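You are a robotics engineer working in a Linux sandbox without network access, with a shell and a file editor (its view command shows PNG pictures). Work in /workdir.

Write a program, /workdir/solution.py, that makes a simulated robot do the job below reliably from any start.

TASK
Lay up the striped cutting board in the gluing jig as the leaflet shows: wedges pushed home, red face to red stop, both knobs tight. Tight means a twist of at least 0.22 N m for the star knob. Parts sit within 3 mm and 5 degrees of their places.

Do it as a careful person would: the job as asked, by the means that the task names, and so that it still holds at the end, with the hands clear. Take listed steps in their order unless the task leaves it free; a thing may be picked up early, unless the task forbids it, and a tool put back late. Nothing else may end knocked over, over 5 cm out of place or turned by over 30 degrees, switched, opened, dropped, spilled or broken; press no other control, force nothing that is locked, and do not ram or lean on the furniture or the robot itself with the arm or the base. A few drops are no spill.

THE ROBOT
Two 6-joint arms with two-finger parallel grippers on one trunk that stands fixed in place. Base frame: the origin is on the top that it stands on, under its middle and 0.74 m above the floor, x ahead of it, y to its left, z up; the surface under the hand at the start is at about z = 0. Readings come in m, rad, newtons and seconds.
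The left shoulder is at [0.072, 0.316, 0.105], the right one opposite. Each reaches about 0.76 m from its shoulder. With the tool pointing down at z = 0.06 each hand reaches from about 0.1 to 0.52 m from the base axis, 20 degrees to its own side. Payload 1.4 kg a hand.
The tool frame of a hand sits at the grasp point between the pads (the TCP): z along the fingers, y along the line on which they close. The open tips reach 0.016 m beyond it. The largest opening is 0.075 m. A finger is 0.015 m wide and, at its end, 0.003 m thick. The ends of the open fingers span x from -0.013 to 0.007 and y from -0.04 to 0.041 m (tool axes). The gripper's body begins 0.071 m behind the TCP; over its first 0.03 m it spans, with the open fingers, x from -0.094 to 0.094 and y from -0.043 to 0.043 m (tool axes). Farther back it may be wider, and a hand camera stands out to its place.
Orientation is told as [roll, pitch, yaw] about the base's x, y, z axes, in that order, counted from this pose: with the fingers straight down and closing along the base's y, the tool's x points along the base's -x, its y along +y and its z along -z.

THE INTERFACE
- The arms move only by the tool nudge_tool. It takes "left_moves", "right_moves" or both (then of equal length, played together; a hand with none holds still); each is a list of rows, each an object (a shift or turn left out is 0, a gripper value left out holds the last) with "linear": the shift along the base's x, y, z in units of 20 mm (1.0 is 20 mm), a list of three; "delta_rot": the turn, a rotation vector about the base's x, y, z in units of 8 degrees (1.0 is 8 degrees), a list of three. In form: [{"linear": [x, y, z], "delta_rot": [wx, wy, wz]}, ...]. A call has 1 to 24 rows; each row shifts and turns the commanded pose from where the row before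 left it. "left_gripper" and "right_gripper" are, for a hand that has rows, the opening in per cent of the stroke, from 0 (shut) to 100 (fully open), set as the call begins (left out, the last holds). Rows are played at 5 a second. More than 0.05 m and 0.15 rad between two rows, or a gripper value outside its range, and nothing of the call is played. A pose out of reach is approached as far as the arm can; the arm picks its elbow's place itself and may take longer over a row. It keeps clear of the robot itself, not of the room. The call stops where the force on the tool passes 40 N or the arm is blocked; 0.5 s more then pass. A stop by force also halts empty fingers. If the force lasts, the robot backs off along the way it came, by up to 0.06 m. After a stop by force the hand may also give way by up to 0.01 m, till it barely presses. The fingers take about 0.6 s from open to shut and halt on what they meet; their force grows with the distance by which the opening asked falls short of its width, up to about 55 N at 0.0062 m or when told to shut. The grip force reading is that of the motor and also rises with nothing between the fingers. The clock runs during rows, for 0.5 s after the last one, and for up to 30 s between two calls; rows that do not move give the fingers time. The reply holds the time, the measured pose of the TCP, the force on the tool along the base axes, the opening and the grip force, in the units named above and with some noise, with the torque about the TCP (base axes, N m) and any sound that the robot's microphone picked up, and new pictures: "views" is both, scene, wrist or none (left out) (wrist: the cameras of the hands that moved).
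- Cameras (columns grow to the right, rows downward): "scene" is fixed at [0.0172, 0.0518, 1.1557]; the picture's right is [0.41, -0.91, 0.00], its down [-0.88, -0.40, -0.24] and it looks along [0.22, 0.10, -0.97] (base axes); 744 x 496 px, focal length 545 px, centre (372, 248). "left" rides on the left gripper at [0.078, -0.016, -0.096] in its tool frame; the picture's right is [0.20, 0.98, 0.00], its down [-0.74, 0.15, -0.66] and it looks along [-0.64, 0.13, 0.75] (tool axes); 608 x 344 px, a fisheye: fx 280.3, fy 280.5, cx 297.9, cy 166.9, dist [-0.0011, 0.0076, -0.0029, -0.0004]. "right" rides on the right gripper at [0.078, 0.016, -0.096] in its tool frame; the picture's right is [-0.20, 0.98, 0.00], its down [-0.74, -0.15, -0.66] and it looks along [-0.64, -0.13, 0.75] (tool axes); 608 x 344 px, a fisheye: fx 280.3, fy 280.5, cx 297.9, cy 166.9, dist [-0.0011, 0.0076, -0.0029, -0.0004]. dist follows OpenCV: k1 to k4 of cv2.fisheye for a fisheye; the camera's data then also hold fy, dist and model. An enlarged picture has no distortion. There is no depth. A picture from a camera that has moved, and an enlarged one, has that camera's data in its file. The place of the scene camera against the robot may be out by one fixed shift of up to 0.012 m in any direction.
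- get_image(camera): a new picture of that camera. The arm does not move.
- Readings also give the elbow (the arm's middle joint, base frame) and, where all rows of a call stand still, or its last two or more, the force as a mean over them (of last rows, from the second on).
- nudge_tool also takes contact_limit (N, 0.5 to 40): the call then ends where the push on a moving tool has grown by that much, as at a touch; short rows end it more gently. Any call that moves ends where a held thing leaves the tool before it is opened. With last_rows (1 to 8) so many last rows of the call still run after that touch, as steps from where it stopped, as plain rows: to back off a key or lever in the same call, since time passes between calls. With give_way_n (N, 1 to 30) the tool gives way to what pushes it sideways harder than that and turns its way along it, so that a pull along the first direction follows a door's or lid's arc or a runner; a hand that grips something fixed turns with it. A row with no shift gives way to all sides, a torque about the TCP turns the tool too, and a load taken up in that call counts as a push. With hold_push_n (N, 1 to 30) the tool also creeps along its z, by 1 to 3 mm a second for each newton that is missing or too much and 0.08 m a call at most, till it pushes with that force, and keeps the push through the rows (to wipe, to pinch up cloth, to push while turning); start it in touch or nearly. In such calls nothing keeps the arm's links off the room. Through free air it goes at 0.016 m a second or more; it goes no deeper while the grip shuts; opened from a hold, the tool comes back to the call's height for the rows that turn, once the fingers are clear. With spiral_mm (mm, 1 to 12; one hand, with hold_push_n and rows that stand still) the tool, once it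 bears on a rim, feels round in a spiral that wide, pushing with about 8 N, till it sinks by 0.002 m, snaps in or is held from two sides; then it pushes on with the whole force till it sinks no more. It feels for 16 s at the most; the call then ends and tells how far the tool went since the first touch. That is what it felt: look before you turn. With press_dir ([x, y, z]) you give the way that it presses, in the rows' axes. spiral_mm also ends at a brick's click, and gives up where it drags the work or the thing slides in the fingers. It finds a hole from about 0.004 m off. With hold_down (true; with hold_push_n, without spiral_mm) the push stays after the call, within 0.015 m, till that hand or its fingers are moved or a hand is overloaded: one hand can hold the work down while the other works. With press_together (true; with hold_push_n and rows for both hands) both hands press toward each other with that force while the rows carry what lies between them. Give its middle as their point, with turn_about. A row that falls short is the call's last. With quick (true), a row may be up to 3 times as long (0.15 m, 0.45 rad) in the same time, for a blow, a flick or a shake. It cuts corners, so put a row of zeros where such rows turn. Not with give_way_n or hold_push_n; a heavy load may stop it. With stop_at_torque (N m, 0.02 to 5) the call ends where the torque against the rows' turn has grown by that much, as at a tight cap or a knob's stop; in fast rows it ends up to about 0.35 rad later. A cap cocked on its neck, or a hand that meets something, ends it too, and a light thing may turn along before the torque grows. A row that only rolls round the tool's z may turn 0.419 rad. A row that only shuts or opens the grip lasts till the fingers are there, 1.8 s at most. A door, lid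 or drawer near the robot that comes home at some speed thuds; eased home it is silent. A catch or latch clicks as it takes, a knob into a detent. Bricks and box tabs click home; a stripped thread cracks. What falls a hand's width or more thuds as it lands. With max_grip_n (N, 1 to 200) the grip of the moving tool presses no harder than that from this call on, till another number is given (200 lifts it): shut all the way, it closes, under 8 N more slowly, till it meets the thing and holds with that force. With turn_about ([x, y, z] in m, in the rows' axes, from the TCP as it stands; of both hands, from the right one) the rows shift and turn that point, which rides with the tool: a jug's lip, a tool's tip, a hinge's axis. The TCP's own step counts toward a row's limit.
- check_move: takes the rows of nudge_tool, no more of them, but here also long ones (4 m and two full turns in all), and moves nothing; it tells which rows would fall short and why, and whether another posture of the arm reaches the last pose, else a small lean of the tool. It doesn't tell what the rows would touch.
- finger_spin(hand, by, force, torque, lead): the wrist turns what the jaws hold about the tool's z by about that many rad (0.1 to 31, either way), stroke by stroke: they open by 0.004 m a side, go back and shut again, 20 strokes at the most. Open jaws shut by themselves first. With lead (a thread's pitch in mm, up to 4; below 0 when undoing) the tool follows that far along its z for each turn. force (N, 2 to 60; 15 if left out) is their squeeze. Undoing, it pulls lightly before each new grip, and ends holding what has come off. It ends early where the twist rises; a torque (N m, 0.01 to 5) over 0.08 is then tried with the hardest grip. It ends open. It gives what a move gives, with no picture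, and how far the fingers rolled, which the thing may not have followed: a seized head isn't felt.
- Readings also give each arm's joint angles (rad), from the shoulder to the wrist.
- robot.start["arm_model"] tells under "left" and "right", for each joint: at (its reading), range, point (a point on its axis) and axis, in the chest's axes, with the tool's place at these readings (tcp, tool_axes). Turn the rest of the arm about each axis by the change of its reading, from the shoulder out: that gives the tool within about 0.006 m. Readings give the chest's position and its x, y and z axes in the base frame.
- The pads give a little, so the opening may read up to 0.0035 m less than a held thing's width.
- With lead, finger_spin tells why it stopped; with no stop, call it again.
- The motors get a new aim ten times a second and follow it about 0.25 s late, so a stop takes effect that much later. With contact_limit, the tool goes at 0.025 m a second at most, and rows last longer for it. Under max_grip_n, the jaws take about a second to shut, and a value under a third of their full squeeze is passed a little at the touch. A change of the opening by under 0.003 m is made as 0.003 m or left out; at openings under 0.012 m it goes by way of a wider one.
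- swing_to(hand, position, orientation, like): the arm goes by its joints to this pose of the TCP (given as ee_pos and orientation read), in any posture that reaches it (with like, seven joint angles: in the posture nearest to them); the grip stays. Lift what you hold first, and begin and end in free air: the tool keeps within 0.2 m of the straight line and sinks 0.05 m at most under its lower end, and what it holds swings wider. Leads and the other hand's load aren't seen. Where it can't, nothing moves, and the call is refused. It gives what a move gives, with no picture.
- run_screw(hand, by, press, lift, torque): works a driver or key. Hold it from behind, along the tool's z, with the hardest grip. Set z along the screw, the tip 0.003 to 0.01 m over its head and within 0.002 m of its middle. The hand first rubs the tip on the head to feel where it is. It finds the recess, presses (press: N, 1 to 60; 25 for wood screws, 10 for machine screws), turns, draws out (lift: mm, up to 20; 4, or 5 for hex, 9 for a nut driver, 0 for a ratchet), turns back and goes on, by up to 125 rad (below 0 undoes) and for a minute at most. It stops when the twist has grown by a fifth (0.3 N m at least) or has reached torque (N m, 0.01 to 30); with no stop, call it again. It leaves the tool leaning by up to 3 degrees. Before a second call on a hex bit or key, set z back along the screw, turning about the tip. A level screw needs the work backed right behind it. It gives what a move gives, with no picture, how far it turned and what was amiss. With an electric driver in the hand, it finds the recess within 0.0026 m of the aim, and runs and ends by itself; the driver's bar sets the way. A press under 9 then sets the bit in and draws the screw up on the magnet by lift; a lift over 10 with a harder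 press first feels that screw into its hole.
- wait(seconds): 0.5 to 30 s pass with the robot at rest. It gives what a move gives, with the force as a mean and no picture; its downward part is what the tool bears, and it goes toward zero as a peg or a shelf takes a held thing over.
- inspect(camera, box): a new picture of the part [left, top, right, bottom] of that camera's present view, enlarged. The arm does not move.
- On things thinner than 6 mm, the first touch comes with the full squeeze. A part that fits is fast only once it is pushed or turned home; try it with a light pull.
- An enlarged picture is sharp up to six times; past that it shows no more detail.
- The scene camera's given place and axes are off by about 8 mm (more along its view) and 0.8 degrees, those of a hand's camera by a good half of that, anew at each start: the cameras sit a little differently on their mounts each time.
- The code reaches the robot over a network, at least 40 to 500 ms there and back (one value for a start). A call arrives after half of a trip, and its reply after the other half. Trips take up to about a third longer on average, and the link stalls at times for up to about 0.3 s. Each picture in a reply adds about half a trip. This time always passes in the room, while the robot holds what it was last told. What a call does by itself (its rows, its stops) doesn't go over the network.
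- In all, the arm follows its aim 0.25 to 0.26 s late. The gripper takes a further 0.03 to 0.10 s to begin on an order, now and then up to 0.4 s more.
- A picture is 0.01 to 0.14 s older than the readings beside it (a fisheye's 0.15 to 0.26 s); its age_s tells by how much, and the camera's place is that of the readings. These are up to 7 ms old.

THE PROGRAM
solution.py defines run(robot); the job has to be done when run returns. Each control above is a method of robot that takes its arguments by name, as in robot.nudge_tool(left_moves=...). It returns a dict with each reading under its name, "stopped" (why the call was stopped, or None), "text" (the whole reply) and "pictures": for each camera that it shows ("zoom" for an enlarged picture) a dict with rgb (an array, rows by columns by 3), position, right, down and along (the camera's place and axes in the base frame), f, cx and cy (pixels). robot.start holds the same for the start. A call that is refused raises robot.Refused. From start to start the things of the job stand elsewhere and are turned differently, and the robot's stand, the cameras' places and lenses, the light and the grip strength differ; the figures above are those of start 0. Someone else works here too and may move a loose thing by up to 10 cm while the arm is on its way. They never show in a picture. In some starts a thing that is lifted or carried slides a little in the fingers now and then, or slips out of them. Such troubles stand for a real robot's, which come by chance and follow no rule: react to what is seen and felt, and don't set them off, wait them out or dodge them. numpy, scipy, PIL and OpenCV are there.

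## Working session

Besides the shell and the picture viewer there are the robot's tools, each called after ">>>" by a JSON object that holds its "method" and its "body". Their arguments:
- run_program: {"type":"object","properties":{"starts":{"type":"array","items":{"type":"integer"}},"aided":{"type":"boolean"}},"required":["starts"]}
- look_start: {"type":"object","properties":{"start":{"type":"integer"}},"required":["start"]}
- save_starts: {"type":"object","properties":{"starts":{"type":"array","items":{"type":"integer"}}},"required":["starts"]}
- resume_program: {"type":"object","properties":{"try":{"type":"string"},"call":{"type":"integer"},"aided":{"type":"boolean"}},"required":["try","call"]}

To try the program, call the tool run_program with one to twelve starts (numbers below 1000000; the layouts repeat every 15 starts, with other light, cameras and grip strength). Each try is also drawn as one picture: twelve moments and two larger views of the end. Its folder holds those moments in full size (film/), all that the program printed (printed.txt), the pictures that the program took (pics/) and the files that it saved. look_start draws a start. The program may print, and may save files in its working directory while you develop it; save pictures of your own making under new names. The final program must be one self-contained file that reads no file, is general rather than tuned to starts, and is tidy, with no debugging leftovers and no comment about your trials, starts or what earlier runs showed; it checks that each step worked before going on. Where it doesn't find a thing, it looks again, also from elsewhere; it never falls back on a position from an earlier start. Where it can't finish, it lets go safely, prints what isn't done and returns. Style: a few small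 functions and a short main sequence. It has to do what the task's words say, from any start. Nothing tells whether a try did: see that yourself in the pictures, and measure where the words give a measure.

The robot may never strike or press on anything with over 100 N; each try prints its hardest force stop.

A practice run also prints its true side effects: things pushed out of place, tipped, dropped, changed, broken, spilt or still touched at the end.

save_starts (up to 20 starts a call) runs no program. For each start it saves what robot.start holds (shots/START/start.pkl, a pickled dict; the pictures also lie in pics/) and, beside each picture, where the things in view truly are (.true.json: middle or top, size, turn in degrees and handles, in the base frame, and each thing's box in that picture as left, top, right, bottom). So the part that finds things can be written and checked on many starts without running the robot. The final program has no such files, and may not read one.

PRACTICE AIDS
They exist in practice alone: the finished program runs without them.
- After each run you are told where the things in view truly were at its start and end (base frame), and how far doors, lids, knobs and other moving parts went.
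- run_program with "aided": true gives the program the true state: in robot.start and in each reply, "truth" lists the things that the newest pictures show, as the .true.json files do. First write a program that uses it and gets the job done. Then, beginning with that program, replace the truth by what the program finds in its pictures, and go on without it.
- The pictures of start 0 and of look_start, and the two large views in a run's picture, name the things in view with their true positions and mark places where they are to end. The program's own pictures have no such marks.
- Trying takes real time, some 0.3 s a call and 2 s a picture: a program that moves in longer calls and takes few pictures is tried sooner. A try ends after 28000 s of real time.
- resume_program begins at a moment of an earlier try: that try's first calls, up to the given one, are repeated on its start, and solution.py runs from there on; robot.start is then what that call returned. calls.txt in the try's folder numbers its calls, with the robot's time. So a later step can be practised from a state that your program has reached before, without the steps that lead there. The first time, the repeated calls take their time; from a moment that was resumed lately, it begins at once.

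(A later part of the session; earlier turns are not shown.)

```bash
cd /workdir && sed -n 341,660p src/c5.py
```

```text
        put_down(arm)
        if upright(part) is None:
            find(room, part)
    raise Trouble(f'the {part.kind} does not come into the right hold')


# ---------------------------------------------------------------- fitting

def carrying(arm, P):
    """The tool's pose that puts the held part at P in the jig."""
    return arm.room.jig.T @ P @ inv(arm.held.local)


def look_at_work(arm):
    """Measure the held part and the jig in one picture."""
    if not check_hold(arm).measure(arm.room.jig, arm.room.things, .4):
        raise Trouble('the jig is not seen')


def hover(arm, P, height):
    """Bring the held part this high over P in the jig, and take a fresh look at both."""
    arm.travel(arm.above(carrying(arm, P), height + 45))
    arm.move(arm.above(carrying(arm, P), height))
    look_at_work(arm)


def bring(arm, P, shifts, turns=(1, 1, 1), point=0):
    """Settle the held part at P in the jig, with these tolerances for a point along its length."""
    arm.settle(carrying(arm, P), shifts, turns, arm.held.local @ pose(point))


def height(arm, P, point=0):
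    """How far a point along the held part is above where it would be at P."""
    return ((arm.held.T - arm.room.jig.T @ P) @ pose(point))[2, 3]


def expect(arm, P, most):
    """Make sure that the held part has come down to P, rather than landed on something."""
    if height(arm, P) > most:
        raise Trouble(f'the {arm.held.kind} has caught on something')


def feed(arm, P, hole=0, wiggle=pose):
    """Press the held part toward P, and wiggle it wider and wider until its hole has sunk over the stud."""
    spiral = [P @ wiggle(*(2 + a / 6) * np.array([np.cos(a), np.sin(a)])) for a in np.arange(0, 24, .5)]
    for way in ([P], *np.split(np.array(spiral), 8)):
        arm.move(*[carrying(arm, U) for U in way], step=2)
        print('feed', height(arm, P, hole), (inv(arm.room.jig.T @ P) @ arm.held.T @ pose(hole))[:2, 3] - (hole, 0))
        if height(arm, P, hole) < 4:
            return
    raise Trouble(f'the {arm.held.kind} does not go over its stud')


def lies_near(room, part, shifts, turns):
    """Whether the part is believed to lie within these shifts (mm) and turns (degrees) of its place."""
    misses = [twist(inv(room.jig.T @ part.place) @ U) for U in likenesses(part.kind, part.T)]
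    return (np.abs(misses) < np.r_[shifts, np.multiply(turns, DEG)]).all(1).any()


def misplacement(picture, part, place, spread):
    """Measure how far a part lies from a place in the jig, along that place's axes."""
    room = picture.arm.room
    part.put(place, spread, room.jig)
    if not picture.measure(part, room.things):
        raise Trouble(f'the {part.kind} is not where it was put')
    return twist(inv(place) @ part.local)


def inspect(room, part, place, spread):
    return misplacement(look_at_place(room, part, place), part, place, spread)


def demand(part, miss, shift=2.8, turn=3):
    if norm(miss[:3]) > shift or norm(miss[3:]) > turn * DEG:
        raise Trouble(f'the {part.kind} lies {norm(miss[:3]):.1f} mm and {norm(miss[3:]) / DEG:.1f} degrees off its place')


def lower_strip(room, strip):
    """Lower one end between the rails, slide it up to its rail, and lower the other end."""
    arm, place = room.left, pose(-10) @ fetch(room, strip)
    tilted = lambda inset, height, tilt: place @ pose(120 - inset, 0, height, ry=tilt * DEG) @ pose(-120)
    hover(arm, tilted(7, 12, 5), 21)
    bring(arm, tilted(7, 12, 5), (2, 2, 2), (1, 1, .7))
    arm.move(*[carrying(arm, tilted(*way)) for way in ((7, 1, 5), (-8, 1, 5), (-7, -1, -1), (-1, -3, 0))], step=3)
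    release(arm, 7)
    demand(strip, inspect(room, strip, place, (3, 2.5, 2.5, .02, .025, .015)) * (.6, 0, 1, 0, 1, 0), 2.8, 1.3)


def push_strip(room, strip):
    """Push a strip toward the fence with the side of the shut fingers, low enough not to tip it."""
    arm, width = room.left, STRIPS[strip.kind]
    start, end = apply(inv(room.jig.T), strip.middle)[0] - width / 2 - 8, strip.place[0, 3] - width / 2 + 7
    tips = [lambda x, y=y, lean=lean, turn=turn: room.jig.T @ pose(x, y * np.sign(turn), PLATE + 7, ry=-lean * DEG) @ pose(z=TIP, rz=turn) @ DOWN
            for y, lean in ((0, 10), (10, 10), (21, 10), (21, 6), (21, 2)) for turn in np.array([1, -1]) * np.sign(arm.q[5]) * np.pi / 2]
    tip = tips[arm.first_free([tip(start) for tip in tips], arm.obstacles([strip]), 0)]
    arm.grip(0)
    arm.travel(arm.above(tip(start), 75))
    arm.settle(pose(z=30) @ tip(start), (2, 2, 1.5), at=pose(z=TIP))
    arm.move(tip(start), tip(end), step=4)
    arm.move(tip(end - 15))
    arm.rise(80)
    arm.grip(75)


def lay_strip(room, strip):
    if not lies_near(room, strip, (4, 30, 3), (6, 1.3, 5)):
        lower_strip(room, strip)
    for _ in range(3):
        push_strip(room, strip)
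        miss = inspect(room, strip, strip.place, (1, 3, 2, .02, .02, .02))
        if abs(miss[1]) + 100 * abs(miss[5]) < 2.5:
            break
    demand(strip, miss)


JAMMED = (.4, 2, 3, .02, .005, .005)


def drive_wedge(room, wedge):
    """Slide a wedge down the slope of its stop, and push it in until it is as deep as the leaflet shows."""
    arm, place = room.left, fetch(room, wedge)
    at = lambda x, z: pose(x, 0, z) @ place
    hover(arm, at(1, 31), 10)
    bring(arm, at(1, 31), (1, 1, 2))
    arm.move(*[carrying(arm, at(*way)) for way in ((1, 21.5), (-4, 21), (-3, 14), (-.5, 7))], step=3)
    expect(arm, at(0, 7), 6)
    look_at_work(arm)
    bring(arm, at(-.5, 7), (3, .5, 4), (.7, 2, 2))
    goal = carrying(arm, at(0, -5))
    for _ in range(4):
        arm.move(goal, step=3)
        arm.relax()
        held, picture = wedge.local, arm.look()
        picture.measure(room.jig, room.things, .4)
        try:
            proud = misplacement(picture, wedge, place, JAMMED)[2]
        finally:
            wedge.put(held, np.zeros(6), arm)
        if proud < 1:
            break
        goal = pose(z=-min(2.5 * proud, 6)) @ goal
    release(arm, 16)


def set_wedge(room, wedge):
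    if not lies_near(room, wedge, (2.5, 2.5, 2.5), (3, 3, 3)):
        drive_wedge(room, wedge)
    demand(wedge, inspect(room, wedge, wedge.place, JAMMED), 3.2)


def thread_caul(room, caul):
    """Put the near hole over its stud, then the far hole over the other, and lower the caul."""
    arm, place = room.left, fetch(room, caul)
    about_hole = lambda **move: pose(-HOLE_X, **move) @ pose(HOLE_X)
    over = lambda depth, tilt=0: place @ about_hole(z=STUD_TOP - STRIP_TOP - depth, ry=-tilt * DEG)
    hover(arm, over(-7, 3), 6)
    bring(arm, over(-5, 3), (.7, .7, 2), (1, .7, .4), -HOLE_X)
    feed(arm, over(8, 3), -HOLE_X)
    feed(arm, over(13), HOLE_X, lambda x, y: about_hole(rz=y / 120))
    for depth in (30, 53):
        arm.move(carrying(arm, over(depth)), step=3)
        expect(arm, over(depth), 8)
    release(arm, 16)


def lay_caul(room, caul):
    if not lies_near(room, caul, (3, 3, 2.5), (3, 1.5, 2)):
        thread_caul(room, caul)
    demand(caul, inspect(room, caul, caul.place, (1, 1, 3, .03, .02, .01)))


def onto_stud(room, knob):
    """Lower a knob over its stud until it rests on the thread."""
    arm, place = room.left, fetch(room, knob)
    over = lambda depth: pose(z=STUD_TOP - CAUL_TOP - depth) @ place
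    hover(arm, over(-7), 6)
    bring(arm, over(-4), (.6, .6, 1.5), (1, 1, 5))
    feed(arm, over(8))
    arm.move(carrying(arm, over(20)), step=3)
    expect(arm, over(20), 6)
    release(arm, 17)


def mount_knob(room, knob):
    outward = -(inv(room.jig.T @ knob.place) @ room.left.base)[:2, 3]
    knob.place = knob.place @ pose(rz=np.arctan2(outward[1], outward[0]))
    if not lies_near(room, knob, (4, 4, 20), (12, 12, 31)):
        onto_stud(room, knob)
    if knob_height(room, knob) > 20:
        raise Trouble('the knob is not on its stud')


def turning_way(arm, knob, tool):
    """The hand's lean and the two ends of a stroke, in degrees, with which there is reach and room at a knob."""
    free = lambda T: arm.solve(T, .08) is not None and arm.leeway(arm.solve(T), arm.obstacles([knob]), 54) > 3
    for (first, last), lean in itertools.product(((60, -60), (60, 0), (0, -60)), (0, -10, 10, -20, -32)):
        if all(free(tool(lean, turn)) for turn in range(last, first + 1, 30)):
            return lean, first, last
    raise Trouble('there is no room to turn the knob')


def turn_knob(room, knob, angle):
    """Turn a knob clockwise, stroke by stroke, by so many degrees or until it has gone on some way against well
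    over the twist asked; tells whether it has."""
    arm, felt, way = room.left, [0], np.sign(angle)
    tool = lambda lean, turn: room.jig.T @ knob.place @ pose(z=14, rz=turn * DEG) @ pose(ry=lean * DEG) @ pose(z=10) @ DOWN
    lean, *ends = turning_way(arm, knob, tool)
    first, last = ends[::way]
    print('way', (lean, first, last))
    arm.grip(54)
    if apart(arm.T, tool(lean, 0))[0] > 25:
        arm.rise(max(155 - arm.T[2, 3], 0))
        arm.travel(arm.above(tool(lean, first), 50))
    for _ in range(angle // (first - last)):
        arm.move(tool(lean, first + 5 * way), tool(lean, first), step=35)
        idle, turn = np.clip(arm.moment, .05, .25), first
        arm.settle(tool(lean, first), (5, 4, 4), (3, 3, 3))
        arm.grip(0)
        while turn != last and min(felt[-3:]) < .26:
            if not 33 < arm.gap < 40.5:
                raise Trouble('the fingers have missed the knob')
            turn -= way * min(60 if felt[-1] < .1 else 10, abs(turn - last))
            arm.move(pose(z=-1) @ tool(lean, turn), step=35)
            felt.append((arm.moment - idle) * (way > 0))
            print('   turn', turn, arm.moment, arm.gap, idle)
        arm.relax()
        arm.grip(54)
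        if min(felt[-3:]) >= .26:
            return True
    return False


def clamp(room):
    """Tighten both knobs.  One that is tight alone tilts the caul, so it is eased while the other is run down."""
    near, far = room.fitted[-2:]
    for knob, angle in ((near, 3600), (near, -600), (far, 3600), (near, 3600)):
        if turn_knob(room, knob, angle) != (angle > 0):
            raise Trouble('the knob does not get tight')
    room.left.rise(80)
    room.left.grip(75)
    if max(knob_height(room, far), knob_height(room, near)) > 2:
        raise Trouble('a knob is not seen to be run down')


# ---------------------------------------------------------------- the job

def steps():
    """Each part's kind, its place in the jig and how it is fitted, in the leaflet's order."""
    widths = np.array([STRIPS[wood] for wood in LAY_UP])
    return ([(wood, pose(x, 0, PLATE, rz=np.pi / 2), lay_strip) for wood, x in zip(LAY_UP, widths / 2 - np.cumsum(widths))]
            + [('wedge', pose(-155, y, PLATE + 12), set_wedge) for y in (STOP_Y, -STOP_Y)]
            + [('caul', pose(np.mean(STUD_X), 0, STRIP_TOP), lay_caul)]
            + [('knob', pose(x, 0, CAUL_TOP), mount_knob) for x in STUD_X[::-1]])


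def let_go(room):
    """Empty the hands and lift them clear, putting down what they hold."""
    for arm in sorted(room.arms, key=lambda arm: bool(arm.held)):
        arm.relax()
        if arm.dropped():
            arm.held.put(pose(*arm.held.middle[:2], rz=np.arctan2(*arm.held.T[1::-1, 0])), np.zeros(6))
            arm.held = None
        if not arm.held and arm.gap > 8:
            arm.grip(arm.gap + 8)
        if arm.T[2, 3] < 170:
            arm.rise(np.clip(145 - arm.T[2, 3], 50, 90))
        if arm.held:
            put_down(arm)
        arm.grip(75)


def easiest(room, kind, place):
    """The loose part of this kind to go on with: one that lies on the jig, or else the one that is easiest to take."""
    for part in room.loose(kind):
        part.place = place
        if room.jig.shape.distances(apply(inv(room.jig.T) @ part.T, part.shape.feelers) * (1, 1, 0) + (0, 0, 9)).min() < -8:
            return part
    return min(room.loose(kind), key=lambda part: plan_grasp(room.arms, part, part.T, shunned=part.tried).cost)


def fit(room, kind, place, method):
    """Fit a part of this kind, after finding again the one with which there was a mishap."""
    if room.in_work:
        find(room, room.in_work)
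    room.in_work = easiest(room, kind, place)
    method(room, room.in_work)
    room.fitted.append(room.in_work)
    room.in_work = None


def persist(room, step, *details):
    """Do a step; after a mishap, let go and start it over."""
    for attempt in range(8):
        try:
            if attempt:
                let_go(room)
            return step(room, *details)
        except Trouble as trouble:
            print(f'Mishap: {trouble}.')
    raise Trouble('too many mishaps')


def run(robot):
    room = Room(robot)
    try:
        persist(room, survey)
        for step in steps():
            persist(room, fit, *step)
        persist(room, clamp)
    except Trouble:
        print('Giving up. Not done:', ', '.join([step[0] for step in steps()[len(room.fitted):]] + ['tightening the knobs']))
        with contextlib.suppress(Trouble):
            let_go(room)
    for arm in room.arms:
        with contextlib.suppress(Trouble):
            arm.park()
```

```bash
cd /workdir && cat src/c3.py dev/h.py dev/x5.py dev/lg.sh dev/sum.sh
```

```text
# ---------------------------------------------------------------- the room

WANTED = {'jig': 1, 'walnut': 1, 'caul': 1, 'leaflet': 1, 'padauk': 1, 'maple': 2, 'cherry': 2, 'tub': 1, 'wedge': 2, 'knob': 2}
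SYMMETRY = {'jig': 1, 'leaflet': 1, 'wedge': 1, 'knob': 6, 'tub': 16}


def likenesses(kind, T):
    """All the poses in which a thing looks just as it does at T."""
    turns, middle = SYMMETRY.get(kind, 2), pose(z=SHAPES[kind].middle[2])
    rolls = 4 if kind == 'walnut' else 1 + SHAPES[kind].long
    return [T @ middle @ pose(rx=2 * np.pi * i / rolls) @ pose(rz=2 * np.pi * k / turns) @ inv(middle)
            for i in range(rolls) for k in range(turns)]


def grid(centre, radius, step, heights):
    steps = np.arange(-radius, radius + 1, step)
    places = np.stack(np.meshgrid(steps, steps, heights), -1).reshape(-1, 3)
    return places[norm(places[:, :2], axis=1) <= radius] + (*centre[:2], 0)


class Room:
    """The things on the bench, as far as they have been seen."""

    def __init__(self, robot):
        self.filter, self.things, self.fitted, self.in_work = Filter(), [], [], None
        self.wall, self.mast = Thing(self.filter, 'wall', WALL), Thing(self.filter, 'mast', MAST)
        self.mast.put(pose(), np.zeros(6))
        self.left, self.right = self.arms = [Arm(robot, self, side) for side in ('left', 'right')]

    def all(self, kind):
        return [thing for thing in self.things if thing.kind == kind]

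    @property
    def jig(self):
        return self.all('jig')[0]

    def loose(self, kind):
        """The parts of a kind that are not fitted yet; if none has been seen, one whose place is unknown."""
        if all(part in self.fitted for part in self.all(kind)):
            self.things.append(Thing(self.filter, kind))
            self.things[-1].put(pose(300, 0, -1000), np.zeros(6))
        return [part for part in self.all(kind) if part not in self.fitted]

    def fixtures(self):
        if not self.all('jig'):
            return [self.mast]
        self.wall.put(self.jig.T, np.zeros(6))
        return [self.mast, self.wall]

    def solids(self, *but):
        """The (shape, pose) of all that is known."""
        return [(thing.shape, thing.T) for thing in self.things + self.fixtures() if thing not in but]

    def bare(self, picture, points, but=None):
        """Which of these points are neither in nor behind a known thing."""
        eye, free = picture.camera()[:3, 3], np.ones(len(points), bool)
        for shape, T in self.solids(but) + [(LIMBS[0], arm.base) for arm in self.arms]:
            free[free] = ~shape.hides(apply(inv(T), eye), apply(inv(T), points[free]), -3)
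        return free

    def votes(self, pictures, thing, colour, points, blur):
        """How many of the pictures show this colour of a thing at each point, and how many show another."""
        pixels = [picture.project(apply(inv(picture.camera()), points)) for picture in pictures]
        alike = np.array([p.at(p.likeness(colour, blur), u) > .45 for p, u in zip(pictures, pixels)])
        shown = np.array([p.at(p.clear, u) > 0 for p, u in zip(pictures, pixels)]) & alike.any(0)
        for picture, row in zip(pictures, shown):
            row[row] = self.bare(picture, points[row], thing)
        return (shown & alike).sum(0), (shown & ~alike).sum(0)

    def sightings(self, picture, thing, centre, radius):
        """Where around a place the colours of one picture speak for an upright thing: (score, pose)."""
        shape, large = thing.shape, thing.shape.size > 300
        places = grid(centre, radius, 20 if large else 9, [20 if large else 1.4 * shape.middle[2]])
        masked = picture.at(picture.clear, picture.project(apply(inv(picture.camera()), places))) == 0
        places = places[(self.votes([picture], thing, shape.mark, places, 3)[0] > 0) | (masked & large)]
        turns = np.arange(0, 2 * np.pi, np.clip(25 / shape.size, .12, .5))
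        turns = twist(self.jig.T)[5] + np.arange(-.2, .21, .1) if thing.kind == 'leaflet' else turns
        rows = RANDOM.permutation([(x, y, shape.middle[2], 0, 0, turn) for x, y, _ in places for turn in turns])[:60000]
        return search(picture, shape, poses(rows), self.solids(thing)) if len(rows) else []

    def seek(self, pictures, thing, centre, radius, least, afresh=True):
        """Look for an upright thing by its colours, and believe the best sighting whose edges agree."""
        sightings, size = [], thing.shape.size
        for picture in pictures:
            for score, T in self.sightings(picture, thing, centre, radius):
                view, middle = inv(picture.camera()) @ T, apply(T, thing.shape.middle[None])
                yes, no = self.votes([p for p in pictures if p.arm is picture.arm], thing, thing.shape.mark, middle, 9)
                trust = 1 if size > 300 else (yes[0] + .4 + .6 * yes.any()) / (yes[0] + no[0] + 1) * min(1, 550 / norm(view[:3, 3]))
                sightings += [(score * trust, picture, view)] * int(self.bare(picture, middle, thing)[0])
        sightings = sorted([found for found in sightings if found[0] >= least], key=lambda found: -found[0])
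        shares = {'jig': (.8,), 'leaflet': (.8, .55)}.get(thing.kind, (.55,))
        for share, (score, picture, view) in itertools.product(shares, sightings):
            self.note('seek' if afresh else 'again', picture, thing, score, picture.camera() @ view)
            picture.arm.loosen(picture.q)
            forget = thing.remember()
            if afresh:
                thing.put(picture.camera() @ view, (100, 100, .3, .003, .003, 1))
            view = min(likenesses(thing.kind, view), key=lambda U: norm(twist(inv(U) @ picture.view(thing))[3:]))
            error = 50 if thing.shape.long else 3 + size / 70, 3 + size / 100, .3 if thing.kind == 'knob' else .03 + 8 / size
            surprise = self.filter.update(lambda: twist(inv(view) @ picture.view(thing))[[0, 1, 5]] / error, picture.unknowns(thing))
            if surprise < 5 and picture.measure(thing, self.things, share):
                return True
            self.note('fail', picture, thing, surprise, picture.camera() @ view)
            forget()
        return False

    def agreement(self, pictures, part, T, others):
        """Measure a part near T in all the pictures; tells how well their edges bear that out, from 0 to 1."""
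        part.put(T, np.r_[4 if part.shape.long else 2, 2, 2, 4 / (part.shape.high - part.shape.low)[[2, 0, 0]]])
        shares = [picture.share for picture in pictures if picture.measure(part, self.things) is not None]
        borne = -5 < apply(part.T, part.shape.corners)[:, 2].min() < 5 or clearance([(part.shape, part.T)], others) < 5
        return borne * unblocked(part.shape, part.T[None] @ pose(*part.shape.middle), others)[0] * sum(shares) / (len(shares) + .4)

    def hunt(self, pictures, part, centre, radius):
        """Put a part that may lie anyhow, and on anything, where the pictures show it best; tells their agreement."""
        others, results = self.solids(part), []
        places = grid(centre, radius, 7, np.arange(7, 100, 7))
        yes, no = self.votes(pictures, part, part.shape.colours[0], places, 1)
        weights = (yes - 2 * no).clip(0) ** 3 + 1e-6
        trials = np.c_[RANDOM.choice(places, 40000, p=weights / weights.sum()), Rotation.random(40000, random_state=RANDOM).as_rotvec()]
        for score, T in climb(pictures, part.shape, poses(trials), others + [(BENCH, pose())]):
            forget = part.remember()
            share = self.agreement(pictures, part, T, others)
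            self.note('hunt', pictures[0], part, score, T, share)
            results.append((score * (.2 + share), part.T))
            forget()
        score, T = max(results, key=lambda result: result[0])
        return self.agreement(pictures, part, T, others) * (score > .09)

    def follow(self, picture, thing):
        """Measure a known thing again, by way of its colours if the camera's place is still in doubt."""
        expected = picture.view(thing)
        H = self.filter.slope(lambda: twist(inv(expected) @ picture.view(thing))[:2], picture.unknowns(thing))[1]
        doubt = np.sqrt(np.trace(H @ self.filter.P @ H.T))
        if doubt > 12:
            return self.seek([picture], thing, thing.middle, 3 * doubt, .65 if thing.kind in STRIPS else .5, afresh=False)
        return picture.measure(thing, self.things)

    def discover(self, pictures, kinds):
        """Find what is still wanted of these kinds."""
        for kind in kinds:
            while len(self.all(kind)) < WANTED[kind] and (kind == 'jig' or self.all('jig')):
                thing = Thing(self.filter, kind)
                centre = (300, 0) if kind == 'jig' else apply(self.jig.T, np.array([180 if kind == 'leaflet' else -90, 0, 0]))
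                if not self.seek(pictures, thing, centre, 70 if kind == 'leaflet' else 650, .25):
                    break
                self.things.append(thing)
                for picture in pictures:
                    self.follow(picture, thing)
                    if kind == 'caul':
                        self.follow(picture, self.jig)

    def refresh(self, picture, but=None):
        """Measure all that is near in this picture, and follow up loose things that have been moved."""
        for thing in self.things:
            if thing is not but and thing.kind != 'leaflet' and not thing.holder and norm(picture.view(thing)[:3, 3]) < 450:
                if self.follow(picture, thing) is False and thing.kind != 'jig' and thing not in self.fitted:
                    self.seek([picture], thing, thing.middle, 120, .6)

    def note(self, *a):
        pass


# ================= dev harness
import pickle,time,traceback,os,sys
np.set_printoptions(precision=2,suppress=True,linewidth=170)
_log=open('log.txt','w');_print=print
def print(*a): _print(*a,file=_log,flush=True)
class Proxy:
    def __init__(s,robot): s.r=robot;s.n=0;s.start=robot.start;s.Refused=robot.Refused;s.truth={};s.last=robot.start
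    def __getattr__(s,name):
        def f(**k):
            try: r=getattr(s.r,name)(**k);s.n+=1
            except s.Refused as e: print('REFUSED',name,str(e)[:150]);raise
            if 'time' in r: s.last=r
            sd=k.get('hand') or k.get('camera') or ('left' if 'left_moves' in k else 'right')
            o={a:(len(b) if a.endswith('moves') else round(b,2) if isinstance(b,float) else b) for a,b in k.items() if a not in('position','orientation','like') and b!=200}
            print('  #%d'%s.n,r.get('time'),name[:5],o,r.get(sd+'_ee_pos'),'F',r.get(sd+'_contact_force'),'gap',r.get(sd+'_finger_gap'),r['stopped'] or '',*[v for a,v in r.items() if 'sound' in a])
            if r['stopped'] or name not in('nudge_tool','get_image','swing_to') or set(k)-{sd+'_moves',sd+'_gripper','views','max_grip_n'} and name=='nudge_tool': print('     TEXT',[l for l in r['text'].split('\n') if not l.startswith(('left','right','chest','time'))])
            if r.get('truth'): s.truth=r['truth']
            return r
        return f
def draw(pic,scale=1):
    im=(pic.rgb*(.8+.2*pic.clear[...,None])).clip(0,255).astype(np.uint8)
    for t,view in pic.seen:
        try: P=pic.outline(t.shape,view,[])[0]
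        except Exception: continue
        for u in pic.project(apply(view,P)): cv2.circle(im,(int(round(u[0])),int(round(u[1]))),0,(0,255,0),1)
    cv2.imwrite('o%03d.png'%pic.n,im[...,::-1])
_look=Arm.look
def look(s):
    p=_look(s);p.n=s.robot.n;p.seen=[]
    if s.robot.r is not None and hasattr(s.robot,'last'):
        d=dict(s.robot.last['pictures'][s.side]);d['rgb']=cv2.imencode('.png',d['rgb'])[1];dump(s.room,'s%03d'%p.n,dict(pic=d,side=s.side,truth=s.robot.last.get('truth')))
    return p
Arm.look=look
_measure=Picture.measure
def measure(s,thing,others=(),least=.55):
    e=s.view(thing);r=_measure(s,thing,others,least)
    if r is not None: print('    measure#%d'%s.n,thing.kind,r,'share %.2f'%s.share,'moved',twist(inv(e)@s.view(thing))*[1,1,1,57.3,57.3,57.3])
    if r is not None: s.seen=[x for x in s.seen if x[0] is not thing]+[(thing,s.view(thing))];draw(s)
    return r
Picture.measure=measure
Room.note=lambda s,tag,pic,thing,score,T,*a:print('    ',tag,'#%d'%pic.n,thing.kind,'%.2f'%score,apply(T,thing.shape.middle),'%.0f tilt %.0f'%(np.arctan2(T[1,0],T[0,0])/DEG,np.arccos(T[2,2].clip(-1,1))/DEG),*['%.2f'%x for x in a])
def traced(f,after=None):
    def g(*a,**k):
        t=time.process_time();print('>',f.__name__,*[x.kind if isinstance(x,Thing) else x.side if isinstance(x,Arm) else '' for x in a]);r=f(*a,**k)
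        print('<',f.__name__,'cpu %.1f'%(time.process_time()-t),after(a,r) if after else '');return r
    return g
for _n in 'survey pick put_down free_spot hover release inspect push_strip find let_go hold_out turn_knob'.split():
    if _n in globals(): globals()[_n]=traced(globals()[_n])
approach=traced(approach,lambda a,r:('cost %.1f'%r.cost,r.arm.side,twist(r.hold.reach@DOWN)*[1,1,1,57.3,57.3,57.3],r.gap))
_mis=misplacement
def misplacement(pic,part,place,spread):
    r=_mis(pic,part,place,spread);print('    OFF',part.kind,r*[1,1,1,57.3,57.3,57.3],truth_of(pic.arm,part));return r
_kh=globals().get('knob_height')
def knob_height(room,k):
    r=_kh(room,k);print('    OFF knob %.1f'%r,truth_of(room.left,k));return r
def truth_of(arm,part):
    c=[t for t in arm.robot.truth if part.kind in t['name']];t=min(c,key=lambda t:norm(np.array(t['centre'])*1000-part.middle)) if c else None
    return t and ('true',t['centre'],t['yaw'],t['tilt'])
check_hold=traced(check_hold,lambda a,r:twist(inv(a[0].held.local)@DOWN)*[1,1,1,57.3,57.3,57.3])
_move=Arm.move
def move(s,*P,**k):
    _move(s,*P,**k)
    if P: print('    miss',(s.tool()-P[-1])[:3,3],twist(s.tool()@inv(P[-1]))[3:]/DEG,'dq',(s.q-s.goal)/DEG)
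Arm.move=move
_settle=Arm.settle
def settle(s,T,*a,**k):
    n=s.robot.n;_settle(s,T,*a,**k);at=k.get('at',a[2] if len(a)>2 else pose());print('    settled',s.robot.n-n,twist(inv(T@at)@s.tool()@at)*[1,1,1,57.3,57.3,57.3])
Arm.settle=settle
_command=Arm.command;CMD=[]
def command(s,aims,step,**k):
    q=s.q;_command(s,aims,step,**k);CMD.append((s.robot.n,s.side,q,np.array(aims),s.q,s.lag(s.q,np.zeros(6)),s.held and s.held.kind))
Arm.command=command
def dump(room,name,more={}):
    th=lambda t:(t.kind,t.index,t.guess,t.holder and getattr(t.holder,'side','jig'),t.place)
    d=dict(x=room.filter.x,P=room.filter.P,things=[th(t) for t in room.things],fitted=[room.things.index(t) for t in room.fitted],top=getattr(room,'top',None),n=room.left.robot.n,
        arms=[{k:getattr(a,k) for k in('q','gap','aim','goal','slack_at','parked')} for a in room.arms])
    pickle.dump({**d,**more},open(name+'.pkl','wb'))
    if not more: print('=== checkpoint',name,'call',d['n'])
def load(room,path):
    d=pickle.load(open(path,'rb'));A={a.side:a for a in room.arms}
    for k,i,g,h,*pl in d['things']:
        t=Thing(room.filter,k);t.place=pl[0] if pl else None;t.index,t.guess,t.holder=i,g,room.jig if h=='jig' else A.get(h);room.things.append(t)
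        if h in A: A[h].held=t
    room.filter.x,room.filter.P,room.top=d['x'],d['P'],d['top'];room.fitted=[room.things[i] for i in d['fitted']]
    for a,v in zip(room.arms,d['arms']): a.__dict__.update({'parked':lookout(.7*a.sign,a.sign),**v})
    room.left.robot.n=d['n'];return d
def report(room):
    for t in room.things: print('  thing',t.kind,t.T[:3,3],twist(t.T)[3:]/DEG,'in jig',twist(inv(room.jig.T)@t.T)*[1,1,1,57.3,57.3,57.3])
def run(robot):
    robot=Proxy(robot);room=Room(robot);t0=time.process_time()
    try:
        if RESUME: load(room,RESUME)
        else: survey(room);report(room);dump(room,'c0')
        if 'experiment' in globals(): experiment(room)
        else:
          for kind,place,method in steps()[len(room.fitted):UPTO]:
            print("=== fit",kind);persist(room,fit,kind,place,method);dump(room,'c%d'%len(room.fitted))
          if len(room.fitted)==11: print("=== fit clamp");persist(room,clamp)
          room.left.park()
    except Exception as e:
        print(traceback.format_exc());_print('FAIL',repr(e)[:200]);dump(room,'cx')
    pickle.dump(CMD,open('cmd.pkl','wb'));report(room);_print('fitted',len(room.fitted),'calls',robot.n,'cpu %.0f'%(time.process_time()-t0))
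# short hand-over test: topple a long part, then fetch it
PLAN={120:['maple','caul'],121:['padauk','cherry'],122:['caul','maple'],124:['cherry','padauk']}
def topple(arm):
    global check_hold,resting_pose
    part=arm.held;m=pose(z=part.shape.middle[2]);print('FORCED TOPPLE',part.kind)
    part.put(part.local@m@pose(rx=np.pi/2)@inv(m),np.zeros(6),arm)
    ch,rp=check_hold,resting_pose
    def no(*a): raise Trouble('x')
    def rest(arm,seat,righted):
        T=pose(0,0,0,*{'maple':45,'padauk':45,'cherry':28,'caul':24}[part.kind]*DEG*unit(np.cross(seat[:3,2],(0,0,-1))));T[2,3]=-apply(T,part.shape.corners)[:,2].min()+3
        return T@seat@part.local
    check_hold,resting_pose=no,rest
    try: put_down(arm)
    finally: check_hold,resting_pose=ch,rp
_hunt=Room.hunt
def hunt(s,P,part,*a):
    r=_hunt(s,P,part,*a);print('SAMPLE',part.kind,s.things.index(part),*[p.n for p in P]);print('HUNT %.2f'%r,part.middle,part.T[2,:3],truth_of(s.left,part));return r
Room.hunt=hunt
def which(room):
    key=lambda s:np.r_[s['left_joint angles'],s['right_joint angles']]
    return min(PLAN,key=lambda n:norm(key(pickle.load(open(f'/workdir/shots/{n}/start.pkl','rb')))-key(room.left.robot.start)))
def experiment(room):
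    for kind in PLAN[which(room)]:
        print('=== fit',kind);place=[p for k,p,_ in steps() if k==kind][0];part=easiest(room,kind,place);todo=[1]
        def go(room):
            if todo:
                if room.in_work: find(room,part)
                room.in_work=part;topple(pick(room,part));todo.clear()
            find(room,part);fetch(room,part);print('OFF FETCHED',truth_of(room.left,part));put_down(room.left);room.in_work=None
        n=[0]
        def limited(room):
            n[0]+=1
            if n[0]<4: go(room)
        persist(room,limited);dump(room,'c'+kind)
    for arm in room.arms: arm.park()
#!/bin/bash
# lg.sh run from-pattern to-pattern [all]
sed -n "/$2/,/$3/p" /workdir/runs/$1/log.txt | sed "s/left_moves/L/;s/right_moves/R/;s/nudge //;s/_gripper//;s/  */ /g;s/np.int64//;s/array//" | cut -c1-${W:-125} | if [ -z "$4" ]; then grep -v "^ #.*gap [0-9.]* *$" | grep -v "^> \(release\|push\|check_hold\|pick\|insp\|hover\|free\|appr\)\|^< \(release\|push\|pick\|insp\|hover\|free\|put\)\|TEXT \[\]\|^ miss\|^ thing"; else cat; fi
#!/bin/bash
# sum.sh RUN... : key events
for r in "$@"; do echo "## $r $(tail -1 /workdir/runs/$r/printed.txt | cut -c1-100)"; grep -E "^=== fit|OFF|Trying|Mishap|^feed|knob at|^way|Error|^Trouble|REFUSED|TEXT \['|^< approach" /workdir/runs/$r/log.txt | sed 's/  */ /g;s/< approach cpu//;s/array//' | cut -c1-${W:-140}; done
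```

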